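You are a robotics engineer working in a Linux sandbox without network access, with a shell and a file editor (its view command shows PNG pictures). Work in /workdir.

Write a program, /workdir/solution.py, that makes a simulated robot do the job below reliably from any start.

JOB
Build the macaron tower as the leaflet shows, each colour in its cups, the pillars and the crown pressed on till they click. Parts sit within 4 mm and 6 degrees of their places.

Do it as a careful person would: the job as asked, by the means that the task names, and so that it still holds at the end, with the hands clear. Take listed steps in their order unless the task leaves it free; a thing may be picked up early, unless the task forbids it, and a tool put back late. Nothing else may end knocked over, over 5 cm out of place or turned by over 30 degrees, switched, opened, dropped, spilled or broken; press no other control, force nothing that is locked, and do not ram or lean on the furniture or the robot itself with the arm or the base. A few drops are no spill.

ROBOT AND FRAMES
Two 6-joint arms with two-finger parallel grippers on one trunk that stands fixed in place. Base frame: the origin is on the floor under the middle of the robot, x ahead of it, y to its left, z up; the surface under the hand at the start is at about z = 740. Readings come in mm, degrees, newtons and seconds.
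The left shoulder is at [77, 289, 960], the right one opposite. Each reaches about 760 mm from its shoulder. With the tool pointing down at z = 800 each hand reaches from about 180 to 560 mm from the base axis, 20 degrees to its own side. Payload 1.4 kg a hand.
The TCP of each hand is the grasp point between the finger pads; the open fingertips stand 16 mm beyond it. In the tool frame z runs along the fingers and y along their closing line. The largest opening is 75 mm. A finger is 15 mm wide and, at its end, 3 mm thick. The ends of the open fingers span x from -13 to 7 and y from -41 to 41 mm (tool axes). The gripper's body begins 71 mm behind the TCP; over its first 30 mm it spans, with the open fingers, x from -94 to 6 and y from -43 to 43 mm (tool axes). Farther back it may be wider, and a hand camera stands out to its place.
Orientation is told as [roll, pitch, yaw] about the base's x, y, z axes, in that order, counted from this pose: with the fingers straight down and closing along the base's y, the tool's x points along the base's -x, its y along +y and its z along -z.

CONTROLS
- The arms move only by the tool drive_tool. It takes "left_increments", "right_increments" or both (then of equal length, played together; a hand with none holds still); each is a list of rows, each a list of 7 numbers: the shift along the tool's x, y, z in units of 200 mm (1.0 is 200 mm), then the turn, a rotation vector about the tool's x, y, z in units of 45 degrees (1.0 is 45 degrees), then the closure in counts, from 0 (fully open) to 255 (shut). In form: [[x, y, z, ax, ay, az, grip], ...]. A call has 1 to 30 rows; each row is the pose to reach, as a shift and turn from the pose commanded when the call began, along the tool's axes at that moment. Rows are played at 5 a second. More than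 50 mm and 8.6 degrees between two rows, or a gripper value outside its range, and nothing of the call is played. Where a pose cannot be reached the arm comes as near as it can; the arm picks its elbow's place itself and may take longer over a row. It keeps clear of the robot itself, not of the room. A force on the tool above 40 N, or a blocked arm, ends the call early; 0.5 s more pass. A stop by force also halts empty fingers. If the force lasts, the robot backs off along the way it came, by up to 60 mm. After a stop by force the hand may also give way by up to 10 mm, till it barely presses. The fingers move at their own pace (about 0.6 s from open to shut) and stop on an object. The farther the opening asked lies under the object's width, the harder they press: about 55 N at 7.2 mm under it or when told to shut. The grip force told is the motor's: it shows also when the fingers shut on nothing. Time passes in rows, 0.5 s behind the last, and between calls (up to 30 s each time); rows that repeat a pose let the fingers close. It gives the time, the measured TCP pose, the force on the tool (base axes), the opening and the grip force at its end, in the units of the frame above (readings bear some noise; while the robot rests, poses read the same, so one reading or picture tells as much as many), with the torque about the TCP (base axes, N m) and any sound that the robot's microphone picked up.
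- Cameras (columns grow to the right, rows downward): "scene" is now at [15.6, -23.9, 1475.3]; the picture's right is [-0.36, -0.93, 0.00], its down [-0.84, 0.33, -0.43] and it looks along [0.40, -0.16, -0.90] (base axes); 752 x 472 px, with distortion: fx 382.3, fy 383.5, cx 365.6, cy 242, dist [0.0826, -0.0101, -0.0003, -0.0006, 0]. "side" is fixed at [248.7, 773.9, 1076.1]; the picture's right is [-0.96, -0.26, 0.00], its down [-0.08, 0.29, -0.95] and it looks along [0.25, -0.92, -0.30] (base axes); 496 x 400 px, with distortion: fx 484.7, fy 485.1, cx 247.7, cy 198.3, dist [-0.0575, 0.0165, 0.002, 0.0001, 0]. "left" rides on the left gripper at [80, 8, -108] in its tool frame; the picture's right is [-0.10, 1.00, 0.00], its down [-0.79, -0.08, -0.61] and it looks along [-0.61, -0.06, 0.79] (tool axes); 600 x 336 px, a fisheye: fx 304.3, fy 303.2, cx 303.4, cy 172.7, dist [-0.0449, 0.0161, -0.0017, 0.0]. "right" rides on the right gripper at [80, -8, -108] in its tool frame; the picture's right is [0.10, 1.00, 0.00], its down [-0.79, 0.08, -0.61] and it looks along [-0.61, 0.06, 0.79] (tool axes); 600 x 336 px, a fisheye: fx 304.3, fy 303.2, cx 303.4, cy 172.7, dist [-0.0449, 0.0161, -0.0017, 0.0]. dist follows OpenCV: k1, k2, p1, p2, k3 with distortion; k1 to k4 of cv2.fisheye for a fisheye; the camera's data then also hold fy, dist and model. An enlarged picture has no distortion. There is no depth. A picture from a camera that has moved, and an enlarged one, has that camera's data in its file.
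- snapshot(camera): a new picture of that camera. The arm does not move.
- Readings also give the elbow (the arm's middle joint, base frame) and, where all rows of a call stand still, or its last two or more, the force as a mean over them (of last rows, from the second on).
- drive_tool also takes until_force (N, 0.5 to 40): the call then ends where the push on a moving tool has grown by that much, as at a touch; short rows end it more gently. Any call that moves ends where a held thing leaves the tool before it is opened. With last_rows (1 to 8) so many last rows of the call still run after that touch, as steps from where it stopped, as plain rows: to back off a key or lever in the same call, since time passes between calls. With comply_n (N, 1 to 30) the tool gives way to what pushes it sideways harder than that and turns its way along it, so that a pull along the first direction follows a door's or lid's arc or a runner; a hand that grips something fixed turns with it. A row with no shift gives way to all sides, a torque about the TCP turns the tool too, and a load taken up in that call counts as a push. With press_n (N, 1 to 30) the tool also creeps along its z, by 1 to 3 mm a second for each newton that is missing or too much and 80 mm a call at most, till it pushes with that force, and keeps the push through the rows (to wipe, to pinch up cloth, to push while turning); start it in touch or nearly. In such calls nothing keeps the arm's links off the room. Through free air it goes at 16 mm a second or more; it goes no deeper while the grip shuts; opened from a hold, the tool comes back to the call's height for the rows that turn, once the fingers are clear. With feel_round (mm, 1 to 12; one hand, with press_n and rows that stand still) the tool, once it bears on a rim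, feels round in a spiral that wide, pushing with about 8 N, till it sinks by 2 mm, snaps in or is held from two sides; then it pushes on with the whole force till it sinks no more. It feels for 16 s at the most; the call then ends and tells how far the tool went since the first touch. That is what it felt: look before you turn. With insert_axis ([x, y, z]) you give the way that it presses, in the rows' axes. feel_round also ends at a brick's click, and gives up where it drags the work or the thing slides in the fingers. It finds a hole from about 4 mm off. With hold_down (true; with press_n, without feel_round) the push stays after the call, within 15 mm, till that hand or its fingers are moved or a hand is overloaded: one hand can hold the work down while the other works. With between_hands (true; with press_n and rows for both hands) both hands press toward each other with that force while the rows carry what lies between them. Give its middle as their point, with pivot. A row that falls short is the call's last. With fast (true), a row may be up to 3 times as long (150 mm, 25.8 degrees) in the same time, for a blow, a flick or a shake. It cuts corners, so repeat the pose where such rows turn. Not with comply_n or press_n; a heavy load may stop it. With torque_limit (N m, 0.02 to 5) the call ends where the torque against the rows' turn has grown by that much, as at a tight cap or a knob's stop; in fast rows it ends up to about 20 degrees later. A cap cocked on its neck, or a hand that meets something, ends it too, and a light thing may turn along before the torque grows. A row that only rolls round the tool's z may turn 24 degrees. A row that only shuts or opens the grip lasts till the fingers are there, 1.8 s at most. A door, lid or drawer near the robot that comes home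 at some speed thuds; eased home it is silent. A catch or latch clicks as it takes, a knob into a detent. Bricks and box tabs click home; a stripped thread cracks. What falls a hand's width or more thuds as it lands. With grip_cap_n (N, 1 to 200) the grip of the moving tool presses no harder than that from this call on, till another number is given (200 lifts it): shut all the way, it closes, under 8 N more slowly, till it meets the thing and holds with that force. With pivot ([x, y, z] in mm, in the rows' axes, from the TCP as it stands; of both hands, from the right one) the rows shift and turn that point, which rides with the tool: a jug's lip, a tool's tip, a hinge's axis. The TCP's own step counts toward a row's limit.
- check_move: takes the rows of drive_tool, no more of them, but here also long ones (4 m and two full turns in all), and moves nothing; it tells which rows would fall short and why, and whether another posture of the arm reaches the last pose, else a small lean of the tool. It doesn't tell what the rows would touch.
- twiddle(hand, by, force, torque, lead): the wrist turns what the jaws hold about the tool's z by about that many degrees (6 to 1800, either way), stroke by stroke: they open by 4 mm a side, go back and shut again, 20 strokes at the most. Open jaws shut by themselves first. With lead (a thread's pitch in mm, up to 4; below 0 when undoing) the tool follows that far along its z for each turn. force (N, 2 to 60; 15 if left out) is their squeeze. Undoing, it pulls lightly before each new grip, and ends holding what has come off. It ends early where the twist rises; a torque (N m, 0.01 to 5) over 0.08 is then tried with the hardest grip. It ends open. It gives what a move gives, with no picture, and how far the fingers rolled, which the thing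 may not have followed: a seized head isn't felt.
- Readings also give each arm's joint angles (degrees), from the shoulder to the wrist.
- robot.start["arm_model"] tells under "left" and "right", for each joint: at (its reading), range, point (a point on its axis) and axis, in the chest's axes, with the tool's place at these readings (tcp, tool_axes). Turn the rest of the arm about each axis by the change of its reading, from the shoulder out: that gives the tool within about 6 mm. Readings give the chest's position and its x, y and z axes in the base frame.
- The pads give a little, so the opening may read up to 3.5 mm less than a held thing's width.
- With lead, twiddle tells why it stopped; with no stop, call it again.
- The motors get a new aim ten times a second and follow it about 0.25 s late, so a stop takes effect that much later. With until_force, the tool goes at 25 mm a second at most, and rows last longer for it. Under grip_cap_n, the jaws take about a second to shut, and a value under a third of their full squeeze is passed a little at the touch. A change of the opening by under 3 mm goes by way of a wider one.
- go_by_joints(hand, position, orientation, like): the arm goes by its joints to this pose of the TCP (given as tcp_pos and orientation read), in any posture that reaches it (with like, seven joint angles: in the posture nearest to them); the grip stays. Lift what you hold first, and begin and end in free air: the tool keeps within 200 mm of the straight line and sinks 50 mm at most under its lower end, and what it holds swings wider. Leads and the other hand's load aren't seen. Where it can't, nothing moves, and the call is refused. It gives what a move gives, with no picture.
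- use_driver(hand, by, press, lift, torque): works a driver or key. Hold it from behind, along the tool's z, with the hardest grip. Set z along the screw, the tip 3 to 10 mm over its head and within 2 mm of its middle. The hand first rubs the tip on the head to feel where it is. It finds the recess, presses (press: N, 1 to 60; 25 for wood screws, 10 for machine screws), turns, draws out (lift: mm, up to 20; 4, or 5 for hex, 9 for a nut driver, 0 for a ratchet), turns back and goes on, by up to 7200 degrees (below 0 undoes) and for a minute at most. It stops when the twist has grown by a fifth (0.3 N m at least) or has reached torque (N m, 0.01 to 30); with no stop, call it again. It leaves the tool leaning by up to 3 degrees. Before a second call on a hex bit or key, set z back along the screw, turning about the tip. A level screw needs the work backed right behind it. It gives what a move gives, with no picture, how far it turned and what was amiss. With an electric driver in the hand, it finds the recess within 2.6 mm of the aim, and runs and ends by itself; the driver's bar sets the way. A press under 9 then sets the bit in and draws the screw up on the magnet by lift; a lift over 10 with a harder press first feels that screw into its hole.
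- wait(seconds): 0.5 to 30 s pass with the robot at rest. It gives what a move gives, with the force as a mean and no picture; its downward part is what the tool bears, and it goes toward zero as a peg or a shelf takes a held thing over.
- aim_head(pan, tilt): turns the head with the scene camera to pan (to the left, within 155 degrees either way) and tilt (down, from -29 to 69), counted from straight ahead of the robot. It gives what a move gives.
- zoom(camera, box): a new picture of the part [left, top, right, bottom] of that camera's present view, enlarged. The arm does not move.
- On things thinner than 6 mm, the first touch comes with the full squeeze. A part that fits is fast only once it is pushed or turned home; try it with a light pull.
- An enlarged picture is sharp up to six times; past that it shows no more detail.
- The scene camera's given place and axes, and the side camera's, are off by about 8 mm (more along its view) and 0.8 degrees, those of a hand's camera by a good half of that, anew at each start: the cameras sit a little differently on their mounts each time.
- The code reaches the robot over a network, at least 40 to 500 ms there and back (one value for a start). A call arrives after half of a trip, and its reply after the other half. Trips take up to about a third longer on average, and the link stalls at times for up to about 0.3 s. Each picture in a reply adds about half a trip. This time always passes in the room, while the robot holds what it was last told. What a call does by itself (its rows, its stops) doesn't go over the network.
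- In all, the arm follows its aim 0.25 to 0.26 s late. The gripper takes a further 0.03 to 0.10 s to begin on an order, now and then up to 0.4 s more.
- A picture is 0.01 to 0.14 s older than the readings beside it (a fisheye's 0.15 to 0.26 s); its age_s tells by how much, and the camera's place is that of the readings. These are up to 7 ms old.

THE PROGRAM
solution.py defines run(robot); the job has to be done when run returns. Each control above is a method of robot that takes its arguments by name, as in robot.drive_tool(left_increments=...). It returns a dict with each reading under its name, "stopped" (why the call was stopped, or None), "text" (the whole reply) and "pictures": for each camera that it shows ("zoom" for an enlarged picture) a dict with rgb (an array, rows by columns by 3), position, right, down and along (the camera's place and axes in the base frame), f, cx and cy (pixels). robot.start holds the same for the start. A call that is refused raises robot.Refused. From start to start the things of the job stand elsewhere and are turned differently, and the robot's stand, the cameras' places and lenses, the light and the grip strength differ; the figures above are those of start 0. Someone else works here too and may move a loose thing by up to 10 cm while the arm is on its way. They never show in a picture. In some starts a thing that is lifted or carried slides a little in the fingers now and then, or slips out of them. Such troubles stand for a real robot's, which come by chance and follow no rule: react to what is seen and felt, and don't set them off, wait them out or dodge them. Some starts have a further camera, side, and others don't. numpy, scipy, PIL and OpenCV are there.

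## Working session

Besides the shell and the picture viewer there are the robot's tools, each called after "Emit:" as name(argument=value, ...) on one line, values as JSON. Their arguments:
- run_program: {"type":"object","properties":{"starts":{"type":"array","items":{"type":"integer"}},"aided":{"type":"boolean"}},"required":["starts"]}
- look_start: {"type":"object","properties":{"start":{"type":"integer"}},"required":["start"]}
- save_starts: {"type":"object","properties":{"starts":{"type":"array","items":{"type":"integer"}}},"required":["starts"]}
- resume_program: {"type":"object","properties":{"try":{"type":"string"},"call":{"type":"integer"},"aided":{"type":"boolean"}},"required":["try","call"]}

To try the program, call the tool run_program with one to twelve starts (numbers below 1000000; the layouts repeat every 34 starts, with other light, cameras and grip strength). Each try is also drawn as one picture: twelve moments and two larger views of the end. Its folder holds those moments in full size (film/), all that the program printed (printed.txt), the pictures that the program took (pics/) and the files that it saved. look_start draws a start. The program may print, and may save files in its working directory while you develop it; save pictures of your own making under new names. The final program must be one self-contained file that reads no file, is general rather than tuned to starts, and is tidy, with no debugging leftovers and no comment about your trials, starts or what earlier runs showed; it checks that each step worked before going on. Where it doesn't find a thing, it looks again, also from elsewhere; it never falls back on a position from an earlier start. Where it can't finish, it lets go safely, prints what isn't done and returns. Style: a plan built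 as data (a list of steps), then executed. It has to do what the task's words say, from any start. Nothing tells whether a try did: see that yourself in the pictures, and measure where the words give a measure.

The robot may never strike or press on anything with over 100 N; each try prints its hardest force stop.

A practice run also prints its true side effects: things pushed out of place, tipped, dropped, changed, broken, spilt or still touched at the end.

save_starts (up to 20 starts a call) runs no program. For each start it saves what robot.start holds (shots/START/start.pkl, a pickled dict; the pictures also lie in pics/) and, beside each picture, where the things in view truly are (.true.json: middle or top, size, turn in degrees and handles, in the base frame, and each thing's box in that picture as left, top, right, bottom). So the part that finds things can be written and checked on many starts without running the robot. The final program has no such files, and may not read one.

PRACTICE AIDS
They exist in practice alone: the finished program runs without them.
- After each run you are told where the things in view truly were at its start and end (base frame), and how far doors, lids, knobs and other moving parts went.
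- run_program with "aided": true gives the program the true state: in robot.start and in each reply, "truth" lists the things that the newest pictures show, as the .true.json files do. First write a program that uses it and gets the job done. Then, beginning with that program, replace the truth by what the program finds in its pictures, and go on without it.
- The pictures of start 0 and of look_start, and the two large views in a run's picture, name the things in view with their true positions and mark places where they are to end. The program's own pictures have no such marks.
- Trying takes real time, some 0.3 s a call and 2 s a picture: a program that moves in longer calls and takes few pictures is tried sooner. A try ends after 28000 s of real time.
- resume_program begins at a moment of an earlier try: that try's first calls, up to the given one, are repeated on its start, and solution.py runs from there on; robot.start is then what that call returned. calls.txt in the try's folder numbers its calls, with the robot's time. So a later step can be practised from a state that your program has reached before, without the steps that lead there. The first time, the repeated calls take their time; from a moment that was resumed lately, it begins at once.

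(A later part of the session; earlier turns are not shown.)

View /workdir/runs/044_start3/pics/000_right.png

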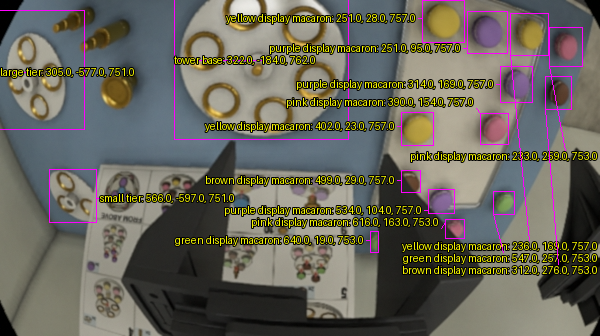

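View /workdir/dev/leaflet.png

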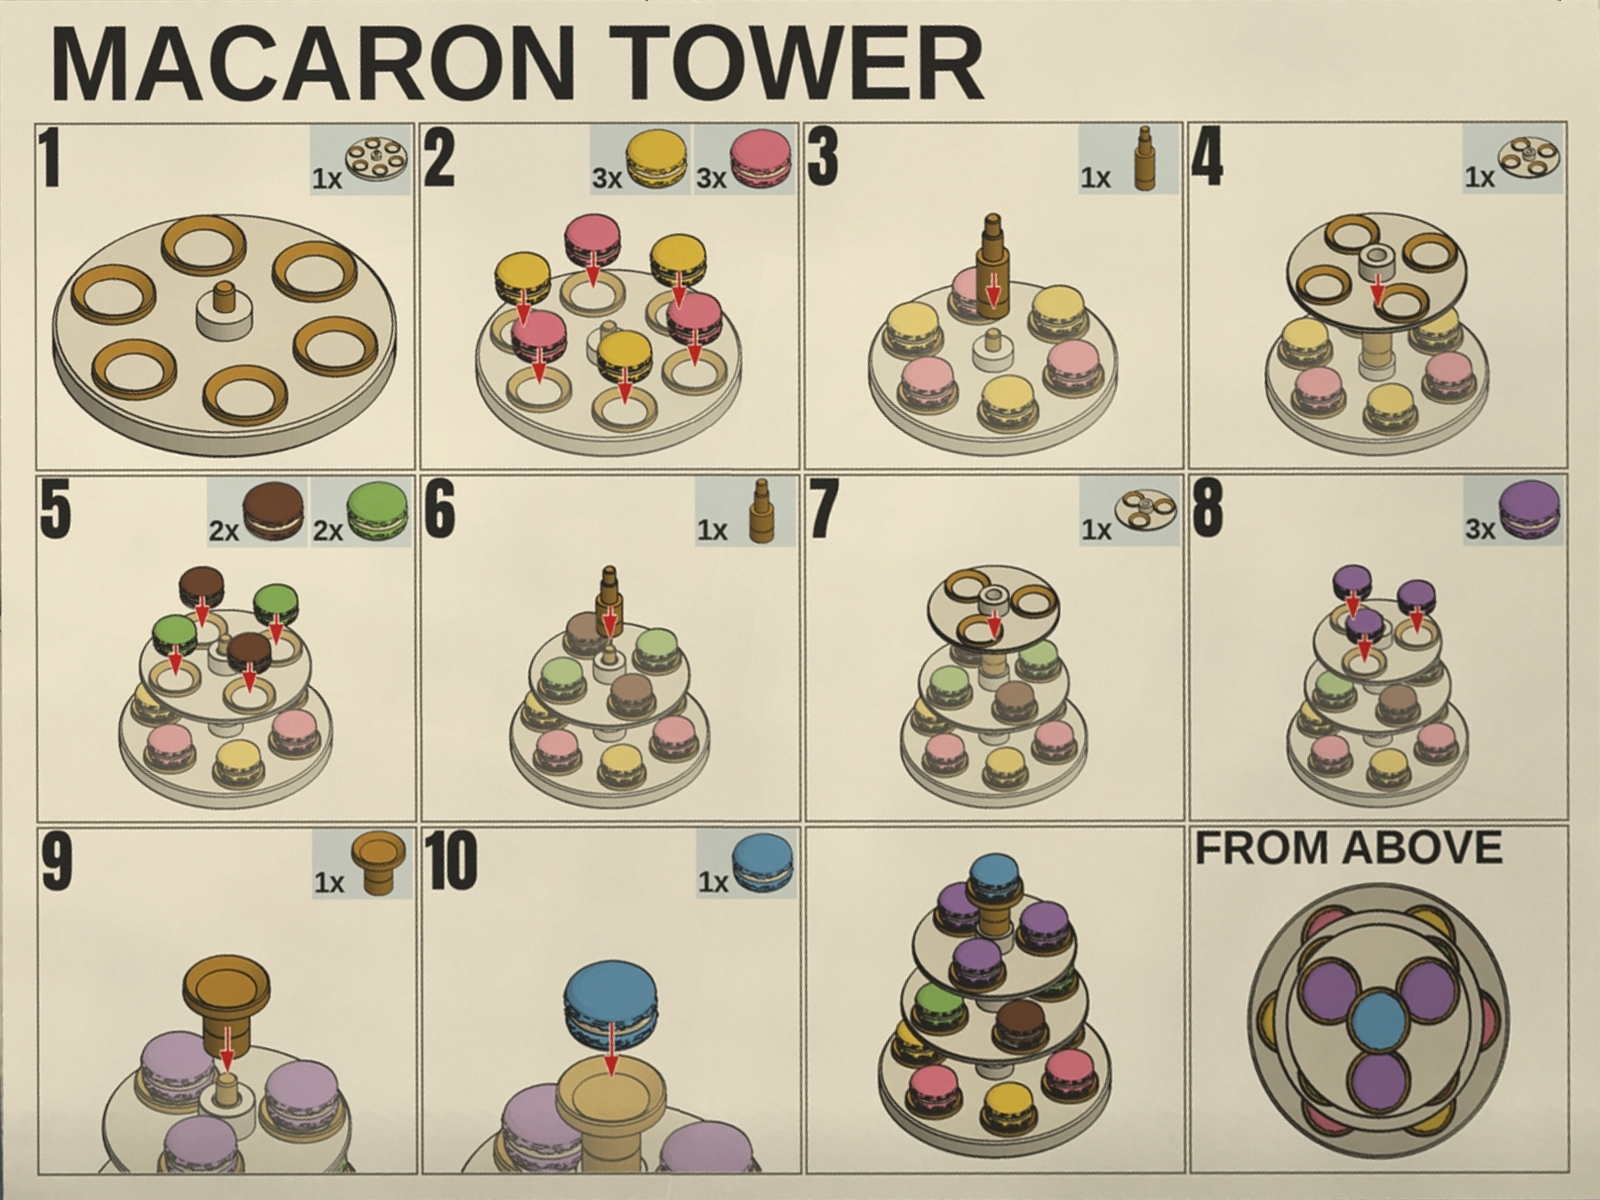

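Emit:
run_program(starts=[110,150,159,160,167,141,142,146,147,152,153,154])

```text
start 110: the program ran to its end; ended at 874 s after 460 calls; force stops 0; side effects: none; picture: runs/045_start110/film.png
truly, at the start (base frame, mm): tower base middle [421.0, -312.0, 762.0], turned -86.0 degrees; large tier middle [320.0, -712.0, 751.0], turned 117.0 degrees; small tier middle [631.0, -673.0, 751.0], turned 3.0 degrees; pink display macaron middle [337.0, 73.0, 757.0], turned -40.0 degrees; yellow display macaron middle [287.0, -66.0, 757.0], turned -75.0 degrees; pink display macaron middle [461.0, -164.0, 753.0], turned -96.0 degrees; yellow display macaron middle [269.0, -213.0, 753.0], turned -22.0 degrees; pink display macaron middle [653.0, -57.0, 753.0], turned 96.0 degrees; yellow display macaron middle [692.0, 50.0, 753.0], turned 87.0 degrees; green display macaron middle [563.0, -17.0, 757.0], turned -152.0 degrees; brown display macaron middle [490.0, -78.0, 757.0], turned -156.0 degrees; green display macaron middle [613.0, 154.0, 753.0], turned -179.0 degrees; brown display macaron middle [437.0, 15.0, 757.0], turned -126.0 degrees; purple display macaron middle [512.0, 185.0, 753.0], turned -50.0 degrees; purple display macaron middle [332.0, -138.0, 755.0], turned -34.0 degrees; purple display macaron middle [360.0, -47.0, 757.0], turned -151.0 degrees
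truly, at the end (base frame, mm): tower base middle [421.0, -312.0, 762.0], turned -86.0 degrees; large tier middle [421.0, -312.0, 833.0], turned 94.0 degrees; small tier middle [421.0, -312.0, 891.0], turned 37.0 degrees; pink display macaron middle [478.0, -273.0, 771.0], turned -124.0 degrees; yellow display macaron middle [416.0, -244.0, 771.0], turned -71.0 degrees; pink display macaron middle [427.0, -380.0, 771.0], turned -120.0 degrees; yellow display macaron middle [483.0, -341.0, 771.0], turned -76.0 degrees; pink display macaron middle [360.0, -282.0, 771.0], turned 85.0 degrees; yellow display macaron middle [365.0, -350.0, 771.0], turned 14.0 degrees; green display macaron middle [460.0, -346.0, 840.0], turned 168.0 degrees; brown display macaron middle [455.0, -273.0, 840.0], turned 134.0 degrees; green display macaron middle [382.0, -279.0, 840.0], turned 68.0 degrees; brown display macaron middle [387.0, -352.0, 840.0], turned -74.0 degrees; purple display macaron middle [378.0, -317.0, 898.0], turned -122.0 degrees; purple display macaron middle [447.0, -347.0, 898.0], turned -118.0 degrees; purple display macaron middle [438.0, -272.0, 898.0], turned -164.0 degrees
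calls 461 wall 1788 in robot 1609

start 150: the program ran to its end; ended at 994 s after 491 calls; force stops 0; side effects: none; picture: runs/045_start150/film.png
truly, at the start (base frame, mm): tower base middle [317.0, -274.0, 762.0], turned -92.0 degrees; large tier middle [225.0, -527.0, 751.0], turned -80.0 degrees; small tier middle [434.0, -693.0, 751.0], turned 167.0 degrees; pink display macaron middle [197.0, 207.0, 753.0], turned 173.0 degrees; yellow display macaron middle [210.0, -17.0, 757.0], turned 89.0 degrees; pink display macaron middle [265.0, 227.0, 753.0], turned 30.0 degrees; yellow display macaron middle [388.0, -115.0, 753.0], turned 116.0 degrees; pink display macaron middle [535.0, 115.0, 755.0], turned -102.0 degrees; yellow display macaron middle [548.0, 210.0, 753.0], turned -1.0 degrees; green display macaron middle [311.0, 66.0, 757.0], turned -162.0 degrees; brown display macaron middle [493.0, 51.0, 757.0], turned 172.0 degrees; green display macaron middle [401.0, 218.0, 753.0], turned 24.0 degrees; brown display macaron middle [232.0, -124.0, 753.0], turned 83.0 degrees; purple display macaron middle [383.0, -1.0, 757.0], turned -65.0 degrees; purple display macaron middle [290.0, -28.0, 757.0], turned 52.0 degrees; purple display macaron middle [308.0, -122.0, 753.0], turned -43.0 degrees
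truly, at the end (base frame, mm): tower base middle [317.0, -274.0, 762.0], turned -92.0 degrees; large tier middle [317.0, -274.0, 833.0], turned -4.0 degrees; small tier middle [317.0, -273.0, 891.0], turned 148.0 degrees; pink display macaron middle [377.0, -242.0, 771.0], turned 137.0 degrees; yellow display macaron middle [319.0, -206.0, 771.0], turned 162.0 degrees; pink display macaron middle [314.0, -341.0, 771.0], turned -91.0 degrees; yellow display macaron middle [375.0, -309.0, 771.0], turned 52.0 degrees; pink display macaron middle [259.0, -238.0, 771.0], turned 178.0 degrees; yellow display macaron middle [257.0, -306.0, 771.0], turned -5.0 degrees; green display macaron middle [351.0, -313.0, 840.0], turned 134.0 degrees; brown display macaron middle [278.0, -308.0, 840.0], turned -160.0 degrees; green display macaron middle [283.0, -235.0, 840.0], turned -26.0 degrees; brown display macaron middle [356.0, -240.0, 840.0], turned 49.0 degrees; purple display macaron middle [274.0, -272.0, 898.0], turned -94.0 degrees; purple display macaron middle [340.0, -237.0, 898.0], turned -23.0 degrees; purple display macaron middle [337.0, -312.0, 898.0], turned -90.0 degrees
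calls 492 wall 1944 in robot 1769

start 159: the program ran to its end; ended at 660 s after 227 calls; force stops 0; side effects: none; picture: runs/045_start159/film.png
truly, at the start (base frame, mm): tower base middle [375.0, -214.0, 762.0], turned 172.0 degrees; large tier middle [401.0, -583.0, 751.0], turned -91.0 degrees; small tier middle [587.0, -649.0, 751.0], turned -173.0 degrees; pink display macaron middle [547.0, -131.0, 753.0], turned -134.0 degrees; yellow display macaron middle [484.0, 134.0, 757.0], turned -169.0 degrees; pink display macaron middle [593.0, 211.0, 753.0], turned 48.0 degrees; yellow display macaron middle [355.0, 60.0, 757.0], turned -153.0 degrees; pink display macaron middle [734.0, -33.0, 753.0], turned -38.0 degrees; yellow display macaron middle [734.0, 116.0, 753.0], turned -123.0 degrees; green display macaron middle [634.0, 63.0, 757.0], turned 16.0 degrees; brown display macaron middle [550.0, 124.0, 757.0], turned -18.0 degrees; green display macaron middle [634.0, 133.0, 757.0], turned -95.0 degrees; brown display macaron middle [310.0, 202.0, 753.0], turned 14.0 degrees; purple display macaron middle [400.0, 200.0, 753.0], turned -96.0 degrees; purple display macaron middle [503.0, -38.0, 757.0], turned -33.0 degrees; purple display macaron middle [534.0, -237.0, 753.0], turned -14.0 degrees
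truly, at the end (base frame, mm): tower base middle [375.0, -214.0, 762.0], turned 172.0 degrees; large tier middle [401.0, -583.0, 751.0], turned -91.0 degrees; small tier middle [587.0, -649.0, 751.0], turned -173.0 degrees; pink display macaron middle [401.0, -277.0, 771.0], turned -67.0 degrees; yellow display macaron middle [349.0, -152.0, 771.0], turned 152.0 degrees; pink display macaron middle [417.0, -161.0, 771.0], turned 9.0 degrees; yellow display macaron middle [442.0, -223.0, 771.0], turned 170.0 degrees; pink display macaron middle [733.0, -15.0, 753.0], turned -32.0 degrees; yellow display macaron middle [734.0, 116.0, 753.0], turned -123.0 degrees; green display macaron middle [377.0, -8.0, 757.0], turned 1.0 degrees; brown display macaron middle [550.0, 124.0, 757.0], turned -18.0 degrees; green display macaron middle [634.0, 133.0, 757.0], turned -95.0 degrees; brown display macaron middle [310.0, 202.0, 753.0], turned 14.0 degrees; purple display macaron middle [400.0, 200.0, 753.0], turned -96.0 degrees; purple display macaron middle [503.0, -38.0, 757.0], turned -33.0 degrees; purple display macaron middle [534.0, -237.0, 753.0], turned -14.0 degrees
EXC Trouble('the pink is out of reach')
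calls 228 wall 2968 in robot 958

start 160: the program ran to its end; ended at 1167 s after 593 calls; force stops 0; side effects: none; picture: runs/045_start160/film.png
truly, at the start (base frame, mm): tower base middle [532.0, -205.0, 762.0], turned -89.0 degrees; large tier middle [412.0, -545.0, 751.0], turned 5.0 degrees; small tier middle [666.0, -606.0, 751.0], turned -99.0 degrees; pink display macaron middle [404.0, 116.0, 757.0], turned -78.0 degrees; yellow display macaron middle [335.0, 185.0, 755.0], turned -165.0 degrees; pink display macaron middle [574.0, -64.0, 753.0], turned 10.0 degrees; yellow display macaron middle [401.0, 28.0, 757.0], turned -90.0 degrees; pink display macaron middle [754.0, 48.0, 753.0], turned 179.0 degrees; yellow display macaron middle [571.0, 30.0, 757.0], turned 168.0 degrees; green display macaron middle [472.0, 128.0, 757.0], turned -168.0 degrees; brown display macaron middle [362.0, -101.0, 753.0], turned -137.0 degrees; green display macaron middle [651.0, 120.0, 757.0], turned -19.0 degrees; brown display macaron middle [558.0, 106.0, 757.0], turned 93.0 degrees; purple display macaron middle [629.0, 259.0, 753.0], turned 23.0 degrees; purple display macaron middle [531.0, 247.0, 753.0], turned 117.0 degrees; purple display macaron middle [693.0, 37.0, 757.0], turned -10.0 degrees
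truly, at the end (base frame, mm): tower base middle [532.0, -205.0, 762.0], turned -89.0 degrees; large tier middle [532.0, -206.0, 833.0], turned 1.0 degrees; small tier middle [532.0, -206.0, 891.0], turned 31.0 degrees; pink display macaron middle [591.0, -171.0, 771.0], turned -106.0 degrees; yellow display macaron middle [474.0, -240.0, 771.0], turned -175.0 degrees; pink display macaron middle [533.0, -273.0, 771.0], turned -21.0 degrees; yellow display macaron middle [532.0, -137.0, 771.0], turned -162.0 degrees; pink display macaron middle [473.0, -172.0, 771.0], turned 119.0 degrees; yellow display macaron middle [592.0, -239.0, 771.0], turned 140.0 degrees; green display macaron middle [569.0, -242.0, 840.0], turned 150.0 degrees; brown display macaron middle [569.0, -169.0, 840.0], turned -164.0 degrees; green display macaron middle [495.0, -169.0, 840.0], turned -122.0 degrees; brown display macaron middle [496.0, -243.0, 840.0], turned -117.0 degrees; purple display macaron middle [552.0, -168.0, 898.0], turned -47.0 degrees; purple display macaron middle [554.0, -242.0, 898.0], turned 119.0 degrees; purple display macaron middle [489.0, -207.0, 898.0], turned -69.0 degrees
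calls 594 wall 2060 in robot 1871

start 167: the program ran to its end; ended at 992 s after 479 calls; force stops 0; side effects: none; picture: runs/045_start167/film.png
truly, at the start (base frame, mm): tower base middle [289.0, -247.0, 762.0], turned 179.0 degrees; large tier middle [303.0, -618.0, 751.0], turned -102.0 degrees; small tier middle [515.0, -674.0, 751.0], turned 20.0 degrees; pink display macaron middle [187.0, -77.0, 755.0], turned 77.0 degrees; yellow display macaron middle [360.0, 227.0, 753.0], turned -170.0 degrees; pink display macaron middle [385.0, 45.0, 757.0], turned -90.0 degrees; yellow display macaron middle [512.0, 227.0, 753.0], turned 72.0 degrees; pink display macaron middle [285.0, -20.0, 757.0], turned -159.0 degrees; yellow display macaron middle [603.0, 214.0, 753.0], turned -123.0 degrees; green display macaron middle [432.0, -45.0, 757.0], turned -3.0 degrees; brown display macaron middle [626.0, -1.0, 753.0], turned 41.0 degrees; green display macaron middle [542.0, 102.0, 757.0], turned -107.0 degrees; brown display macaron middle [230.0, 129.0, 757.0], turned -159.0 degrees; purple display macaron middle [344.0, 105.0, 757.0], turned -95.0 degrees; purple display macaron middle [267.0, 208.0, 753.0], turned -156.0 degrees; purple display macaron middle [426.0, -132.0, 753.0], turned -93.0 degrees
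truly, at the end (base frame, mm): tower base middle [289.0, -247.0, 762.0], turned 179.0 degrees; large tier middle [289.0, -247.0, 833.0], turned -32.0 degrees; small tier middle [289.0, -247.0, 891.0], turned 117.0 degrees; pink display macaron middle [254.0, -306.0, 771.0], turned 60.0 degrees; yellow display macaron middle [322.0, -306.0, 771.0], turned 98.0 degrees; pink display macaron middle [255.0, -188.0, 771.0], turned -61.0 degrees; yellow display macaron middle [324.0, -190.0, 771.0], turned 26.0 degrees; pink display macaron middle [356.0, -248.0, 771.0], turned 126.0 degrees; yellow display macaron middle [221.0, -247.0, 771.0], turned -121.0 degrees; green display macaron middle [300.0, -299.0, 840.0], turned -32.0 degrees; brown display macaron middle [238.0, -259.0, 840.0], turned 40.0 degrees; green display macaron middle [277.0, -197.0, 840.0], turned -165.0 degrees; brown display macaron middle [339.0, -236.0, 840.0], turned 118.0 degrees; purple display macaron middle [327.0, -228.0, 898.0], turned -52.0 degrees; purple display macaron middle [253.0, -224.0, 898.0], turned 112.0 degrees; purple display macaron middle [287.0, -290.0, 898.0], turned 158.0 degrees
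calls 480 wall 1891 in robot 1758

start 141: the program ran to its end; ended at 1054 s after 527 calls; force stops 0; side effects: none; picture: runs/045_start141/film.png
truly, at the start (base frame, mm): tower base middle [421.0, -289.0, 762.0], turned -96.0 degrees; large tier middle [349.0, -557.0, 751.0], turned -73.0 degrees; small tier middle [581.0, -644.0, 751.0], turned 119.0 degrees; pink display macaron middle [231.0, 13.0, 753.0], turned 90.0 degrees; yellow display macaron middle [638.0, 200.0, 753.0], turned -32.0 degrees; pink display macaron middle [372.0, 64.0, 757.0], turned 145.0 degrees; yellow display macaron middle [345.0, -45.0, 757.0], turned -80.0 degrees; pink display macaron middle [574.0, 55.0, 757.0], turned -86.0 degrees; yellow display macaron middle [591.0, -29.0, 757.0], turned 107.0 degrees; green display macaron middle [557.0, 225.0, 753.0], turned 113.0 degrees; brown display macaron middle [495.0, -107.0, 753.0], turned -132.0 degrees; green display macaron middle [557.0, 114.0, 757.0], turned 82.0 degrees; brown display macaron middle [399.0, -130.0, 753.0], turned 98.0 degrees; purple display macaron middle [371.0, 218.0, 753.0], turned 52.0 degrees; purple display macaron middle [481.0, 112.0, 757.0], turned -8.0 degrees; purple display macaron middle [333.0, -114.0, 753.0], turned -81.0 degrees
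truly, at the end (base frame, mm): tower base middle [421.0, -289.0, 762.0], turned -96.0 degrees; large tier middle [421.0, -288.0, 833.0], turned -6.0 degrees; small tier middle [421.0, -289.0, 891.0], turned 144.0 degrees; pink display macaron middle [414.0, -356.0, 771.0], turned 70.0 degrees; yellow display macaron middle [359.0, -316.0, 771.0], turned -115.0 degrees; pink display macaron middle [484.0, -261.0, 771.0], turned 170.0 degrees; yellow display macaron middle [475.0, -329.0, 771.0], turned -74.0 degrees; pink display macaron middle [366.0, -249.0, 771.0], turned -138.0 degrees; yellow display macaron middle [428.0, -221.0, 771.0], turned 116.0 degrees; green display macaron middle [454.0, -329.0, 840.0], turned -43.0 degrees; brown display macaron middle [381.0, -321.0, 840.0], turned 179.0 degrees; green display macaron middle [388.0, -248.0, 840.0], turned -131.0 degrees; brown display macaron middle [461.0, -256.0, 840.0], turned 77.0 degrees; purple display macaron middle [378.0, -284.0, 898.0], turned -29.0 degrees; purple display macaron middle [446.0, -254.0, 898.0], turned -25.0 degrees; purple display macaron middle [438.0, -328.0, 898.0], turned -175.0 degrees
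calls 528 wall 1947 in robot 1820

start 142: the program ran to its end; ended at 1379 s after 633 calls; force stops 0; side effects: none; picture: runs/045_start142/film.png
truly, at the start (base frame, mm): tower base middle [510.0, -113.0, 762.0], turned -84.0 degrees; large tier middle [410.0, -415.0, 751.0], turned -180.0 degrees; small tier middle [631.0, -488.0, 751.0], turned 126.0 degrees; pink display macaron middle [690.0, 209.0, 757.0], turned 126.0 degrees; yellow display macaron middle [342.0, -238.0, 753.0], turned -136.0 degrees; pink display macaron middle [494.0, 247.0, 757.0], turned 57.0 degrees; yellow display macaron middle [476.0, 38.0, 753.0], turned 161.0 degrees; pink display macaron middle [598.0, 226.0, 757.0], turned 123.0 degrees; yellow display macaron middle [492.0, 354.0, 753.0], turned -152.0 degrees; green display macaron middle [692.0, 106.0, 757.0], turned -52.0 degrees; brown display macaron middle [771.0, 125.0, 753.0], turned -111.0 degrees; green display macaron middle [603.0, 327.0, 753.0], turned -23.0 degrees; brown display macaron middle [387.0, 365.0, 753.0], turned -70.0 degrees; purple display macaron middle [415.0, 157.0, 757.0], turned 154.0 degrees; purple display macaron middle [354.0, -109.0, 753.0], turned -133.0 degrees; purple display macaron middle [626.0, 140.0, 757.0], turned 17.0 degrees
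truly, at the end (base frame, mm): tower base middle [510.0, -113.0, 762.0], turned -84.0 degrees; large tier middle [510.0, -113.0, 833.0], turned 95.0 degrees; small tier middle [510.0, -113.0, 891.0], turned 154.0 degrees; pink display macaron middle [448.0, -86.0, 771.0], turned 62.0 degrees; yellow display macaron middle [503.0, -46.0, 771.0], turned -22.0 degrees; pink display macaron middle [518.0, -180.0, 771.0], turned 54.0 degrees; yellow display macaron middle [573.0, -140.0, 771.0], turned 141.0 degrees; pink display macaron middle [566.0, -72.0, 771.0], turned 178.0 degrees; yellow display macaron middle [456.0, -153.0, 771.0], turned 140.0 degrees; green display macaron middle [470.0, -80.0, 840.0], turned -2.0 degrees; brown display macaron middle [477.0, -153.0, 840.0], turned -126.0 degrees; green display macaron middle [550.0, -146.0, 840.0], turned 2.0 degrees; brown display macaron middle [543.0, -73.0, 840.0], turned -150.0 degrees; purple display macaron middle [529.0, -75.0, 898.0], turned 129.0 degrees; purple display macaron middle [534.0, -149.0, 898.0], turned -143.0 degrees; purple display macaron middle [467.0, -117.0, 898.0], turned -38.0 degrees
calls 634 wall 2391 in robot 2184

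start 146: the program ran to its end; ended at 925 s after 472 calls; force stops 0; side effects: none; picture: runs/045_start146/film.png
truly, at the start (base frame, mm): tower base middle [359.0, -194.0, 762.0], turned -84.0 degrees; large tier middle [280.0, -551.0, 751.0], turned -16.0 degrees; small tier middle [584.0, -620.0, 751.0], turned 72.0 degrees; pink display macaron middle [265.0, 228.0, 755.0], turned -20.0 degrees; yellow display macaron middle [485.0, 97.0, 757.0], turned -179.0 degrees; pink display macaron middle [402.0, 239.0, 753.0], turned 175.0 degrees; yellow display macaron middle [328.0, 101.0, 757.0], turned -145.0 degrees; pink display macaron middle [393.0, 94.0, 757.0], turned 89.0 degrees; yellow display macaron middle [637.0, 12.0, 753.0], turned 108.0 degrees; green display macaron middle [197.0, -42.0, 753.0], turned -177.0 degrees; brown display macaron middle [264.0, -44.0, 753.0], turned 9.0 degrees; green display macaron middle [359.0, 178.0, 757.0], turned -4.0 degrees; brown display macaron middle [517.0, 34.0, 757.0], turned -166.0 degrees; purple display macaron middle [254.0, 128.0, 757.0], turned 111.0 degrees; purple display macaron middle [202.0, -189.0, 753.0], turned 144.0 degrees; purple display macaron middle [432.0, 33.0, 757.0], turned 41.0 degrees
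truly, at the end (base frame, mm): tower base middle [359.0, -194.0, 762.0], turned -84.0 degrees; large tier middle [359.0, -194.0, 833.0], turned 95.0 degrees; small tier middle [359.0, -193.0, 891.0], turned 155.0 degrees; pink display macaron middle [296.0, -166.0, 771.0], turned -106.0 degrees; yellow display macaron middle [421.0, -222.0, 771.0], turned 141.0 degrees; pink display macaron middle [415.0, -155.0, 771.0], turned 137.0 degrees; yellow display macaron middle [352.0, -126.0, 771.0], turned -162.0 degrees; pink display macaron middle [365.0, -262.0, 771.0], turned 157.0 degrees; yellow display macaron middle [304.0, -233.0, 771.0], turned 69.0 degrees; green display macaron middle [398.0, -227.0, 840.0], turned -157.0 degrees; brown display macaron middle [392.0, -154.0, 840.0], turned -31.0 degrees; green display macaron middle [319.0, -161.0, 840.0], turned -70.0 degrees; brown display macaron middle [326.0, -234.0, 840.0], turned 173.0 degrees; purple display macaron middle [316.0, -197.0, 898.0], turned 88.0 degrees; purple display macaron middle [383.0, -228.0, 898.0], turned 119.0 degrees; purple display macaron middle [377.0, -155.0, 898.0], turned -76.0 degrees
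calls 473 wall 1787 in robot 1616

start 147: the program ran to its end; ended at 1601 s after 811 calls; force stops 0; side effects: none; picture: runs/045_start147/film.png
truly, at the start (base frame, mm): tower base middle [484.0, -179.0, 762.0], turned -91.0 degrees; large tier middle [439.0, -603.0, 751.0], turned -91.0 degrees; small tier middle [719.0, -622.0, 751.0], turned 35.0 degrees; pink display macaron middle [387.0, 185.0, 757.0], turned 55.0 degrees; yellow display macaron middle [495.0, 5.0, 757.0], turned 0.0 degrees; pink display macaron middle [335.0, 63.0, 755.0], turned 168.0 degrees; yellow display macaron middle [404.0, 98.0, 757.0], turned -82.0 degrees; pink display macaron middle [600.0, 28.0, 757.0], turned 38.0 degrees; yellow display macaron middle [586.0, 257.0, 753.0], turned 13.0 degrees; green display macaron middle [542.0, 98.0, 757.0], turned 22.0 degrees; brown display macaron middle [778.0, 177.0, 753.0], turned -12.0 degrees; green display macaron middle [753.0, 109.0, 753.0], turned -120.0 degrees; brown display macaron middle [666.0, 30.0, 757.0], turned 99.0 degrees; purple display macaron middle [417.0, 265.0, 753.0], turned -153.0 degrees; purple display macaron middle [499.0, 267.0, 753.0], turned -155.0 degrees; purple display macaron middle [604.0, 116.0, 757.0], turned 0.0 degrees
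truly, at the end (base frame, mm): tower base middle [484.0, -179.0, 762.0], turned -91.0 degrees; large tier middle [484.0, -178.0, 833.0], turned 89.0 degrees; small tier middle [484.0, -179.0, 891.0], turned 31.0 degrees; pink display macaron middle [543.0, -144.0, 771.0], turned -7.0 degrees; yellow display macaron middle [543.0, -213.0, 771.0], turned -16.0 degrees; pink display macaron middle [484.0, -247.0, 771.0], turned 153.0 degrees; yellow display macaron middle [485.0, -110.0, 771.0], turned -82.0 degrees; pink display macaron middle [426.0, -144.0, 771.0], turned 49.0 degrees; yellow display macaron middle [425.0, -212.0, 771.0], turned -49.0 degrees; green display macaron middle [520.0, -216.0, 840.0], turned 110.0 degrees; brown display macaron middle [447.0, -215.0, 840.0], turned -46.0 degrees; green display macaron middle [448.0, -141.0, 840.0], turned 166.0 degrees; brown display macaron middle [521.0, -142.0, 840.0], turned 65.0 degrees; purple display macaron middle [506.0, -215.0, 898.0], turned -27.0 degrees; purple display macaron middle [505.0, -141.0, 898.0], turned 150.0 degrees; purple display macaron middle [441.0, -180.0, 898.0], turned -41.0 degrees
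calls 812 wall 2691 in robot 2456

start 152: the program ran to its end; ended at 2146 s after 981 calls; force stops 0; side effects: none; picture: runs/045_start152/film.png
truly, at the start (base frame, mm): tower base middle [493.0, -147.0, 762.0], turned -172.0 degrees; large tier middle [425.0, -446.0, 751.0], turned -156.0 degrees; small tier middle [667.0, -618.0, 751.0], turned -148.0 degrees; pink display macaron middle [427.0, 328.0, 753.0], turned -69.0 degrees; yellow display macaron middle [473.0, 76.0, 757.0], turned -90.0 degrees; pink display macaron middle [781.0, 159.0, 753.0], turned 42.0 degrees; yellow display macaron middle [386.0, 55.0, 757.0], turned 153.0 degrees; pink display macaron middle [577.0, 208.0, 757.0], turned 72.0 degrees; yellow display macaron middle [416.0, 145.0, 757.0], turned 173.0 degrees; green display macaron middle [473.0, 143.0, 757.0], turned -90.0 degrees; brown display macaron middle [560.0, 134.0, 757.0], turned -21.0 degrees; green display macaron middle [674.0, 210.0, 757.0], turned -90.0 degrees; brown display macaron middle [682.0, 72.0, 757.0], turned 120.0 degrees; purple display macaron middle [573.0, 329.0, 753.0], turned -109.0 degrees; purple display macaron middle [488.0, 8.0, 753.0], turned 24.0 degrees; purple display macaron middle [500.0, 300.0, 753.0], turned 72.0 degrees
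truly, at the end (base frame, mm): tower base middle [493.0, -147.0, 762.0], turned -172.0 degrees; large tier middle [492.0, -147.0, 833.0], turned -112.0 degrees; small tier middle [493.0, -147.0, 891.0], turned 10.0 degrees; pink display macaron middle [467.0, -210.0, 771.0], turned -151.0 degrees; yellow display macaron middle [535.0, -201.0, 771.0], turned -156.0 degrees; pink display macaron middle [451.0, -94.0, 771.0], turned -8.0 degrees; yellow display macaron middle [518.0, -84.0, 771.0], turned 131.0 degrees; pink display macaron middle [560.0, -138.0, 771.0], turned -152.0 degrees; yellow display macaron middle [425.0, -157.0, 771.0], turned 151.0 degrees; green display macaron middle [512.0, -195.0, 840.0], turned -111.0 degrees; brown display macaron middle [540.0, -127.0, 840.0], turned 124.0 degrees; green display macaron middle [473.0, -99.0, 840.0], turned -81.0 degrees; brown display macaron middle [445.0, -167.0, 840.0], turned 98.0 degrees; purple display macaron middle [452.0, -133.0, 899.0], turned 145.0 degrees; purple display macaron middle [500.0, -189.0, 898.0], turned -59.0 degrees; purple display macaron middle [525.0, -119.0, 898.0], turned -55.0 degrees
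EXC Trouble('the crown is not to be seen')
calls 982 wall 3269 in robot 3017

start 153: the program ran to its end; ended at 1536 s after 647 calls; force stops 0; side effects: none; picture: runs/045_start153/film.png
truly, at the start (base frame, mm): tower base middle [460.0, -255.0, 762.0], turned -90.0 degrees; large tier middle [448.0, -611.0, 751.0], turned -87.0 degrees; small tier middle [666.0, -650.0, 751.0], turned -118.0 degrees; pink display macaron middle [513.0, 109.0, 757.0], turned 161.0 degrees; yellow display macaron middle [456.0, 207.0, 753.0], turned -8.0 degrees; pink display macaron middle [489.0, 4.0, 757.0], turned -42.0 degrees; yellow display macaron middle [339.0, 135.0, 757.0], turned 124.0 degrees; pink display macaron middle [721.0, -47.0, 753.0], turned -49.0 degrees; yellow display macaron middle [718.0, 143.0, 753.0], turned 83.0 degrees; green display macaron middle [379.0, -35.0, 757.0], turned 149.0 degrees; brown display macaron middle [391.0, 203.0, 753.0], turned 92.0 degrees; green display macaron middle [532.0, 236.0, 753.0], turned -107.0 degrees; brown display macaron middle [305.0, 238.0, 753.0], turned -98.0 degrees; purple display macaron middle [610.0, -34.0, 757.0], turned -75.0 degrees; purple display macaron middle [637.0, 110.0, 757.0], turned -9.0 degrees; purple display macaron middle [313.0, -126.0, 753.0], turned 111.0 degrees
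truly, at the end (base frame, mm): tower base middle [460.0, -255.0, 762.0], turned -90.0 degrees; large tier middle [460.0, -255.0, 833.0], turned 0.0 degrees; small tier middle [460.0, -255.0, 891.0], turned 30.0 degrees; pink display macaron middle [519.0, -221.0, 771.0], turned -19.0 degrees; yellow display macaron middle [459.0, -187.0, 771.0], turned -113.0 degrees; pink display macaron middle [460.0, -323.0, 771.0], turned 30.0 degrees; yellow display macaron middle [519.0, -289.0, 771.0], turned 126.0 degrees; pink display macaron middle [401.0, -221.0, 771.0], turned -88.0 degrees; yellow display macaron middle [401.0, -289.0, 771.0], turned 6.0 degrees; green display macaron middle [496.0, -292.0, 840.0], turned 59.0 degrees; brown display macaron middle [497.0, -219.0, 840.0], turned 44.0 degrees; green display macaron middle [423.0, -218.0, 840.0], turned -150.0 degrees; brown display macaron middle [422.0, -292.0, 840.0], turned -156.0 degrees; purple display macaron middle [482.0, -218.0, 898.0], turned -75.0 degrees; purple display macaron middle [417.0, -255.0, 898.0], turned -69.0 degrees; purple display macaron middle [481.0, -293.0, 898.0], turned -176.0 degrees
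calls 648 wall 2443 in robot 2247

start 154: the program ran to its end; ended at 925 s after 450 calls; force stops 0; side effects: none; picture: runs/045_start154/film.png
truly, at the start (base frame, mm): tower base middle [349.0, -195.0, 762.0], turned -112.0 degrees; large tier middle [309.0, -558.0, 751.0], turned -70.0 degrees; small tier middle [575.0, -600.0, 751.0], turned -153.0 degrees; pink display macaron middle [395.0, 165.0, 757.0], turned 87.0 degrees; yellow display macaron middle [510.0, 133.0, 757.0], turned -16.0 degrees; pink display macaron middle [393.0, 86.0, 757.0], turned 5.0 degrees; yellow display macaron middle [227.0, 47.0, 757.0], turned -4.0 degrees; pink display macaron middle [297.0, 102.0, 757.0], turned -166.0 degrees; yellow display macaron middle [583.0, 215.0, 755.0], turned 85.0 degrees; green display macaron middle [345.0, 23.0, 757.0], turned 152.0 degrees; brown display macaron middle [331.0, 167.0, 757.0], turned -83.0 degrees; green display macaron middle [610.0, 13.0, 753.0], turned -137.0 degrees; brown display macaron middle [330.0, 254.0, 753.0], turned 73.0 degrees; purple display macaron middle [495.0, 269.0, 753.0], turned -55.0 degrees; purple display macaron middle [615.0, 105.0, 753.0], turned 89.0 degrees; purple display macaron middle [514.0, 39.0, 757.0], turned -106.0 degrees
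truly, at the end (base frame, mm): tower base middle [349.0, -195.0, 762.0], turned -112.0 degrees; large tier middle [350.0, -194.0, 833.0], turned -22.0 degrees; small tier middle [350.0, -194.0, 891.0], turned -113.0 degrees; pink display macaron middle [308.0, -141.0, 771.0], turned -7.0 degrees; yellow display macaron middle [375.0, -132.0, 771.0], turned -52.0 degrees; pink display macaron middle [324.0, -258.0, 771.0], turned -137.0 degrees; yellow display macaron middle [390.0, -249.0, 771.0], turned 3.0 degrees; pink display macaron middle [417.0, -185.0, 771.0], turned 157.0 degrees; yellow display macaron middle [280.0, -203.0, 772.0], turned 19.0 degrees; green display macaron middle [369.0, -242.0, 840.0], turned 56.0 degrees; brown display macaron middle [398.0, -175.0, 840.0], turned -120.0 degrees; green display macaron middle [330.0, -147.0, 840.0], turned -99.0 degrees; brown display macaron middle [301.0, -215.0, 840.0], turned 22.0 degrees; purple display macaron middle [384.0, -169.0, 898.0], turned -135.0 degrees; purple display macaron middle [310.0, -177.0, 898.0], turned 50.0 degrees; purple display macaron middle [355.0, -237.0, 898.0], turned -88.0 degrees
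calls 451 wall 1833 in robot 1717
```

```bash
cd /workdir; for s in 110 150 159 160 167 141 142 146 147 152 153 154; do echo "== $s: $(grep -c TROUBLE runs/045_start$s/notes.txt) troubles, $(grep -c DRAG runs/045_start$s/notes.txt) drags, $(tail -1 runs/045_start$s/notes.txt | cut -c1-80)"; grep TROUBLE runs/045_start$s/notes.txt | cut -c1-150 | awk '{k=$0; sub(/^\[[0-9]*\] */,"",k); if(k!=p) print; p=k}' | head -14; done
```

```text
== 110: 0 troubles, 1 drags, [460] FINISHED
== 150: 2 troubles, 0 drags, [491] FINISHED
[176]   !! TROUBLE in attempt : the pink macaron sits askew
[221]   !! TROUBLE in take : the yellow has been moved
== 159: 13 troubles, 4 drags, <run_path>.Trouble: the pink is out of reach
[130]   !! TROUBLE in attempt : the yellow macaron sits askew
[225]   !! TROUBLE in attempt : the pink is out of reach
== 160: 2 troubles, 6 drags, [593] FINISHED
[102]   !! TROUBLE in take : the yellow has been moved
[230]   !! TROUBLE in attempt : the yellow macaron sits askew
== 167: 1 troubles, 0 drags, [479] FINISHED
[190]   !! TROUBLE in take : the yellow has been moved
== 141: 1 troubles, 0 drags, [527] FINISHED
[67]   !! TROUBLE in take : the yellow has been moved
== 142: 5 troubles, 3 drags, [633] FINISHED
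[202]   !! TROUBLE in attempt : the yellow macaron sits askew
[227]   !! TROUBLE in follow : the right hand was stopped: stopped in row 7 (right hand): the arm was blocked; the commanded pose is now the measured 
[286]   !! TROUBLE in take : the green has been moved
[580]   !! TROUBLE in take : something is under the right hand
[615]   !! TROUBLE in attempt : the blue macaron sits askew
== 146: 2 troubles, 0 drags, [472] FINISHED
[97]   !! TROUBLE in attempt : the yellow macaron sits askew
[140]   !! TROUBLE in take : the yellow has been moved
== 147: 5 troubles, 13 drags, [811] FINISHED
[66]   !! TROUBLE in attempt : the pink macaron sits askew
[115]   !! TROUBLE in attempt : the yellow macaron sits askew
[151]   !! TROUBLE in attempt : the pink macaron sits askew
[234]   !! TROUBLE in take : the yellow has been moved
== 152: 12 troubles, 6 drags, <run_path>.Trouble: the crown is not to be seen
[643]   !! TROUBLE in follow : the right hand was stopped: stopped in row 7 (right hand): the held thing left the tool; the commanded pose is now the 
[673]   !! TROUBLE in attempt : the crown is not to be seen
== 153: 2 troubles, 10 drags, [647] FINISHED
[325]   !! TROUBLE in sight_load : the long pillar does not show between the fingers
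== 154: 1 troubles, 0 drags, [450] FINISHED
[382]   !! TROUBLE in attempt : the purple macaron sits askew
```

View /workdir/runs/045_start152/film.png

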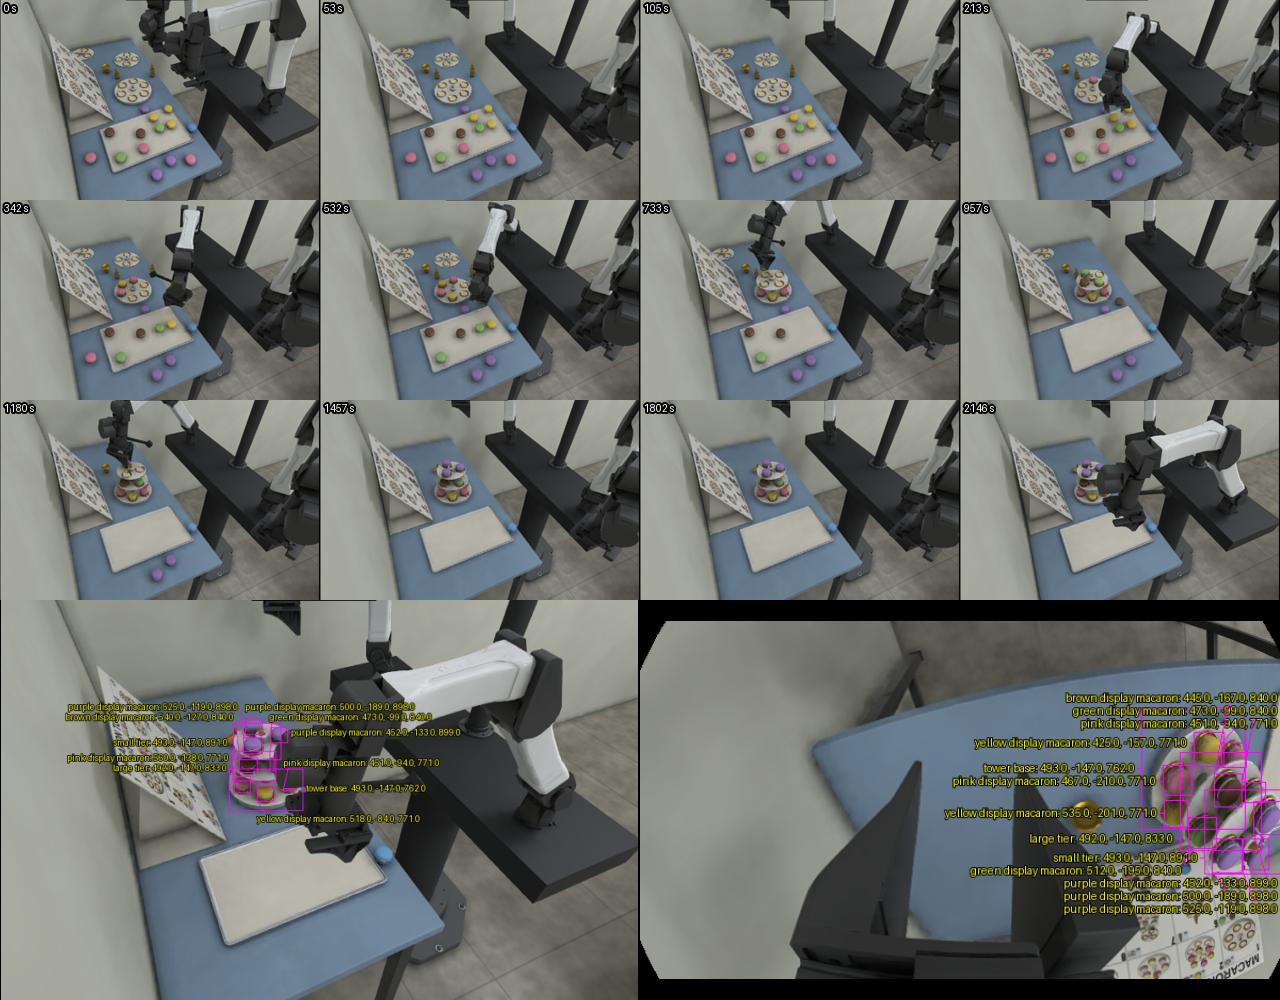

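```bash
cd /workdir; grep -n "" runs/045_start152/notes.txt | sed -n '/STEP 17/,$p' | head -30 | cut -c1-200; cat dev/see.py; sed -n 640,680p runs/045_start152/calls.txt | grep -v drive
```

```text
444:[631] STEP 17 ('press', 'crown', 'small tier') t 1364.4
445:[631]  take crown [ 565.8 -369.   740. ] right lean 10 cost 6.1 -> [ 479.9 -145.8  904.5]
446:[632]   jaw 62.0 [-1.4 -0.7 -3.1]
447:[634]   located crown [ 2.1 -3.7 -1.3 -0.5]
448:[636]   settled 1 [-0.7 -0.7 -0.6]
449:[637]   touch [-1.3  1.6 -3.1  0.1  0.5  0.1] F [ 4.  -1.2  0.4]
450:[638]   settled 0 [ 0.6 -0.8  1.3]
451:[639]   touch [-0.9  0.9 -1.  -0.   0.4  0.3] F [-1.3  0.7  1. ]
452:[640]   jaw 0 [-3.6  0.1 -3.9]
453:[641]   >> {} stopped in row 7 (right hand): the held thing left the tool; the commanded pose is now the measured one at [ 563.  -371.8  826.6] F [-2.4  0.3 -0.3]
454:[643]   !! TROUBLE in follow : the right hand was stopped: stopped in row 7 (right hand): the held thing left the tool; the commanded pose is now the measured one
455:[644]   jaw 40 [-0.2 -0.3 -0.1]
456:[644]  SEARCH ['crown']
457:[673]   !! TROUBLE in attempt : the crown is not to be seen
458:[673]  SEARCH ['crown']
459:[704]   !! TROUBLE in attempt : the crown is not to be seen
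460:[704]  SEARCH ['crown']
461:[734]   !! TROUBLE in attempt : the crown is not to be seen
462:[734]  SEARCH ['crown']
463:[766]   !! TROUBLE in attempt : the crown is not to be seen
464:[766]  SEARCH ['crown']
465:[796]   !! TROUBLE in attempt : the crown is not to be seen
466:[796]  SEARCH ['crown']
467:[827]   !! TROUBLE in attempt : the crown is not to be seen
468:[827]  SEARCH ['crown']
469:[858]   !! TROUBLE in attempt : the crown is not to be seen
470:[858]  SEARCH ['crown']
471:[888]   !! TROUBLE in attempt : the crown is not to be seen
472:[888]  SEARCH ['crown']
473:[920]   !! TROUBLE in attempt : the crown is not to be seen
# usage: see.py RUN call [call...]  : pictures of a try with the model drawn in
exec(open('/workdir/dev/off.py').read())
src=open('/workdir/dev/full.py').read();exec(src[src.index('def pz'):src.index('STATES={}')])
class FakeRobot:
    def __init__(s,start): s.start=start
_L={}
def state_at(run,call):
    if run not in _L: _L[run]=load(run),pickle.load(open(f'/workdir/runs/{run}/views.pkl','rb'))
    L,V=_L[run];s=V[call];b=Builder(FakeRobot(dict(s['readings'])));load_state(b,s)
    e=L[call];h=[h for h in b.hands if h.name==e['k']['camera']][0]
    v=View(unpack(pic(e)),h)
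    if h.load: h.load.pose=v.tool@h.hold
    return b,v,e
def annotated(run,call,k=1.5):
    b,v,e=state_at(run,call)
    im=cv2.resize(v.rgb[...,::-1].clip(0,255).astype('u1'),None,fx=k,fy=k,interpolation=cv2.INTER_CUBIC)
    for t in b.room.things:
        if v.camera.local(t.pose.p)[2]>0:
            for u in (v.project(t.pose.at(outline_of(v,t.name,t.pose)[0]))+.5)*k-.5:
                if abs(u).max()<3000: cv2.circle(im,(int(u[0]*8),int(u[1]*8)),6,(0,0,255),-1,cv2.LINE_AA,3)
    r=b.room;sq=np.array([(1,1),(1,-1),(-1,-1),(-1,1),(1,1)])
    for P,half,z in ((r.tray,TRAY_HALF,TRAY_RIM),(r.table,r.table_half,0)):
        if P is not None:
            pts=P.at(np.c_[np.vstack([np.linspace(a,c,40) for a,c in zip(sq,sq[1:])])*half,np.full(160,z)])
            for u in (v.project(pts)+.5)*k-.5:
                if abs(u).max()<3000: cv2.circle(im,(int(u[0]*8),int(u[1]*8)),8,(0,200,0),-1,cv2.LINE_AA,3)
    cv2.putText(im,f'{run} {call}',(5,18),0,.55,(0,255,255),1);return im
if __name__=='__main__' and len(sys.argv)>2:
    ims=[];run=None
    for a in sys.argv[1:]:
        if '_' in a: run=a
        else: ims.append(annotated(run,int(a),1.25))
    sheet(ims,min(2,len(ims)))
642 1389.1 s go_by_joints
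646 1395.5 s snapshot
648 1400.4 s snapshot
651 1408.6 s snapshot
654 1415.7 s snapshot
656 1419.2 s snapshot
658 1423.3 s snapshot
660 1426.8 s snapshot
662 1430.2 s snapshot
664 1433.7 s snapshot
667 1442.9 s snapshot
669 1446.4 s snapshot
671 1449.7 s snapshot
673 1453.4 s snapshot
676 1460.4 s snapshot
678 1465.3 s snapshot
```

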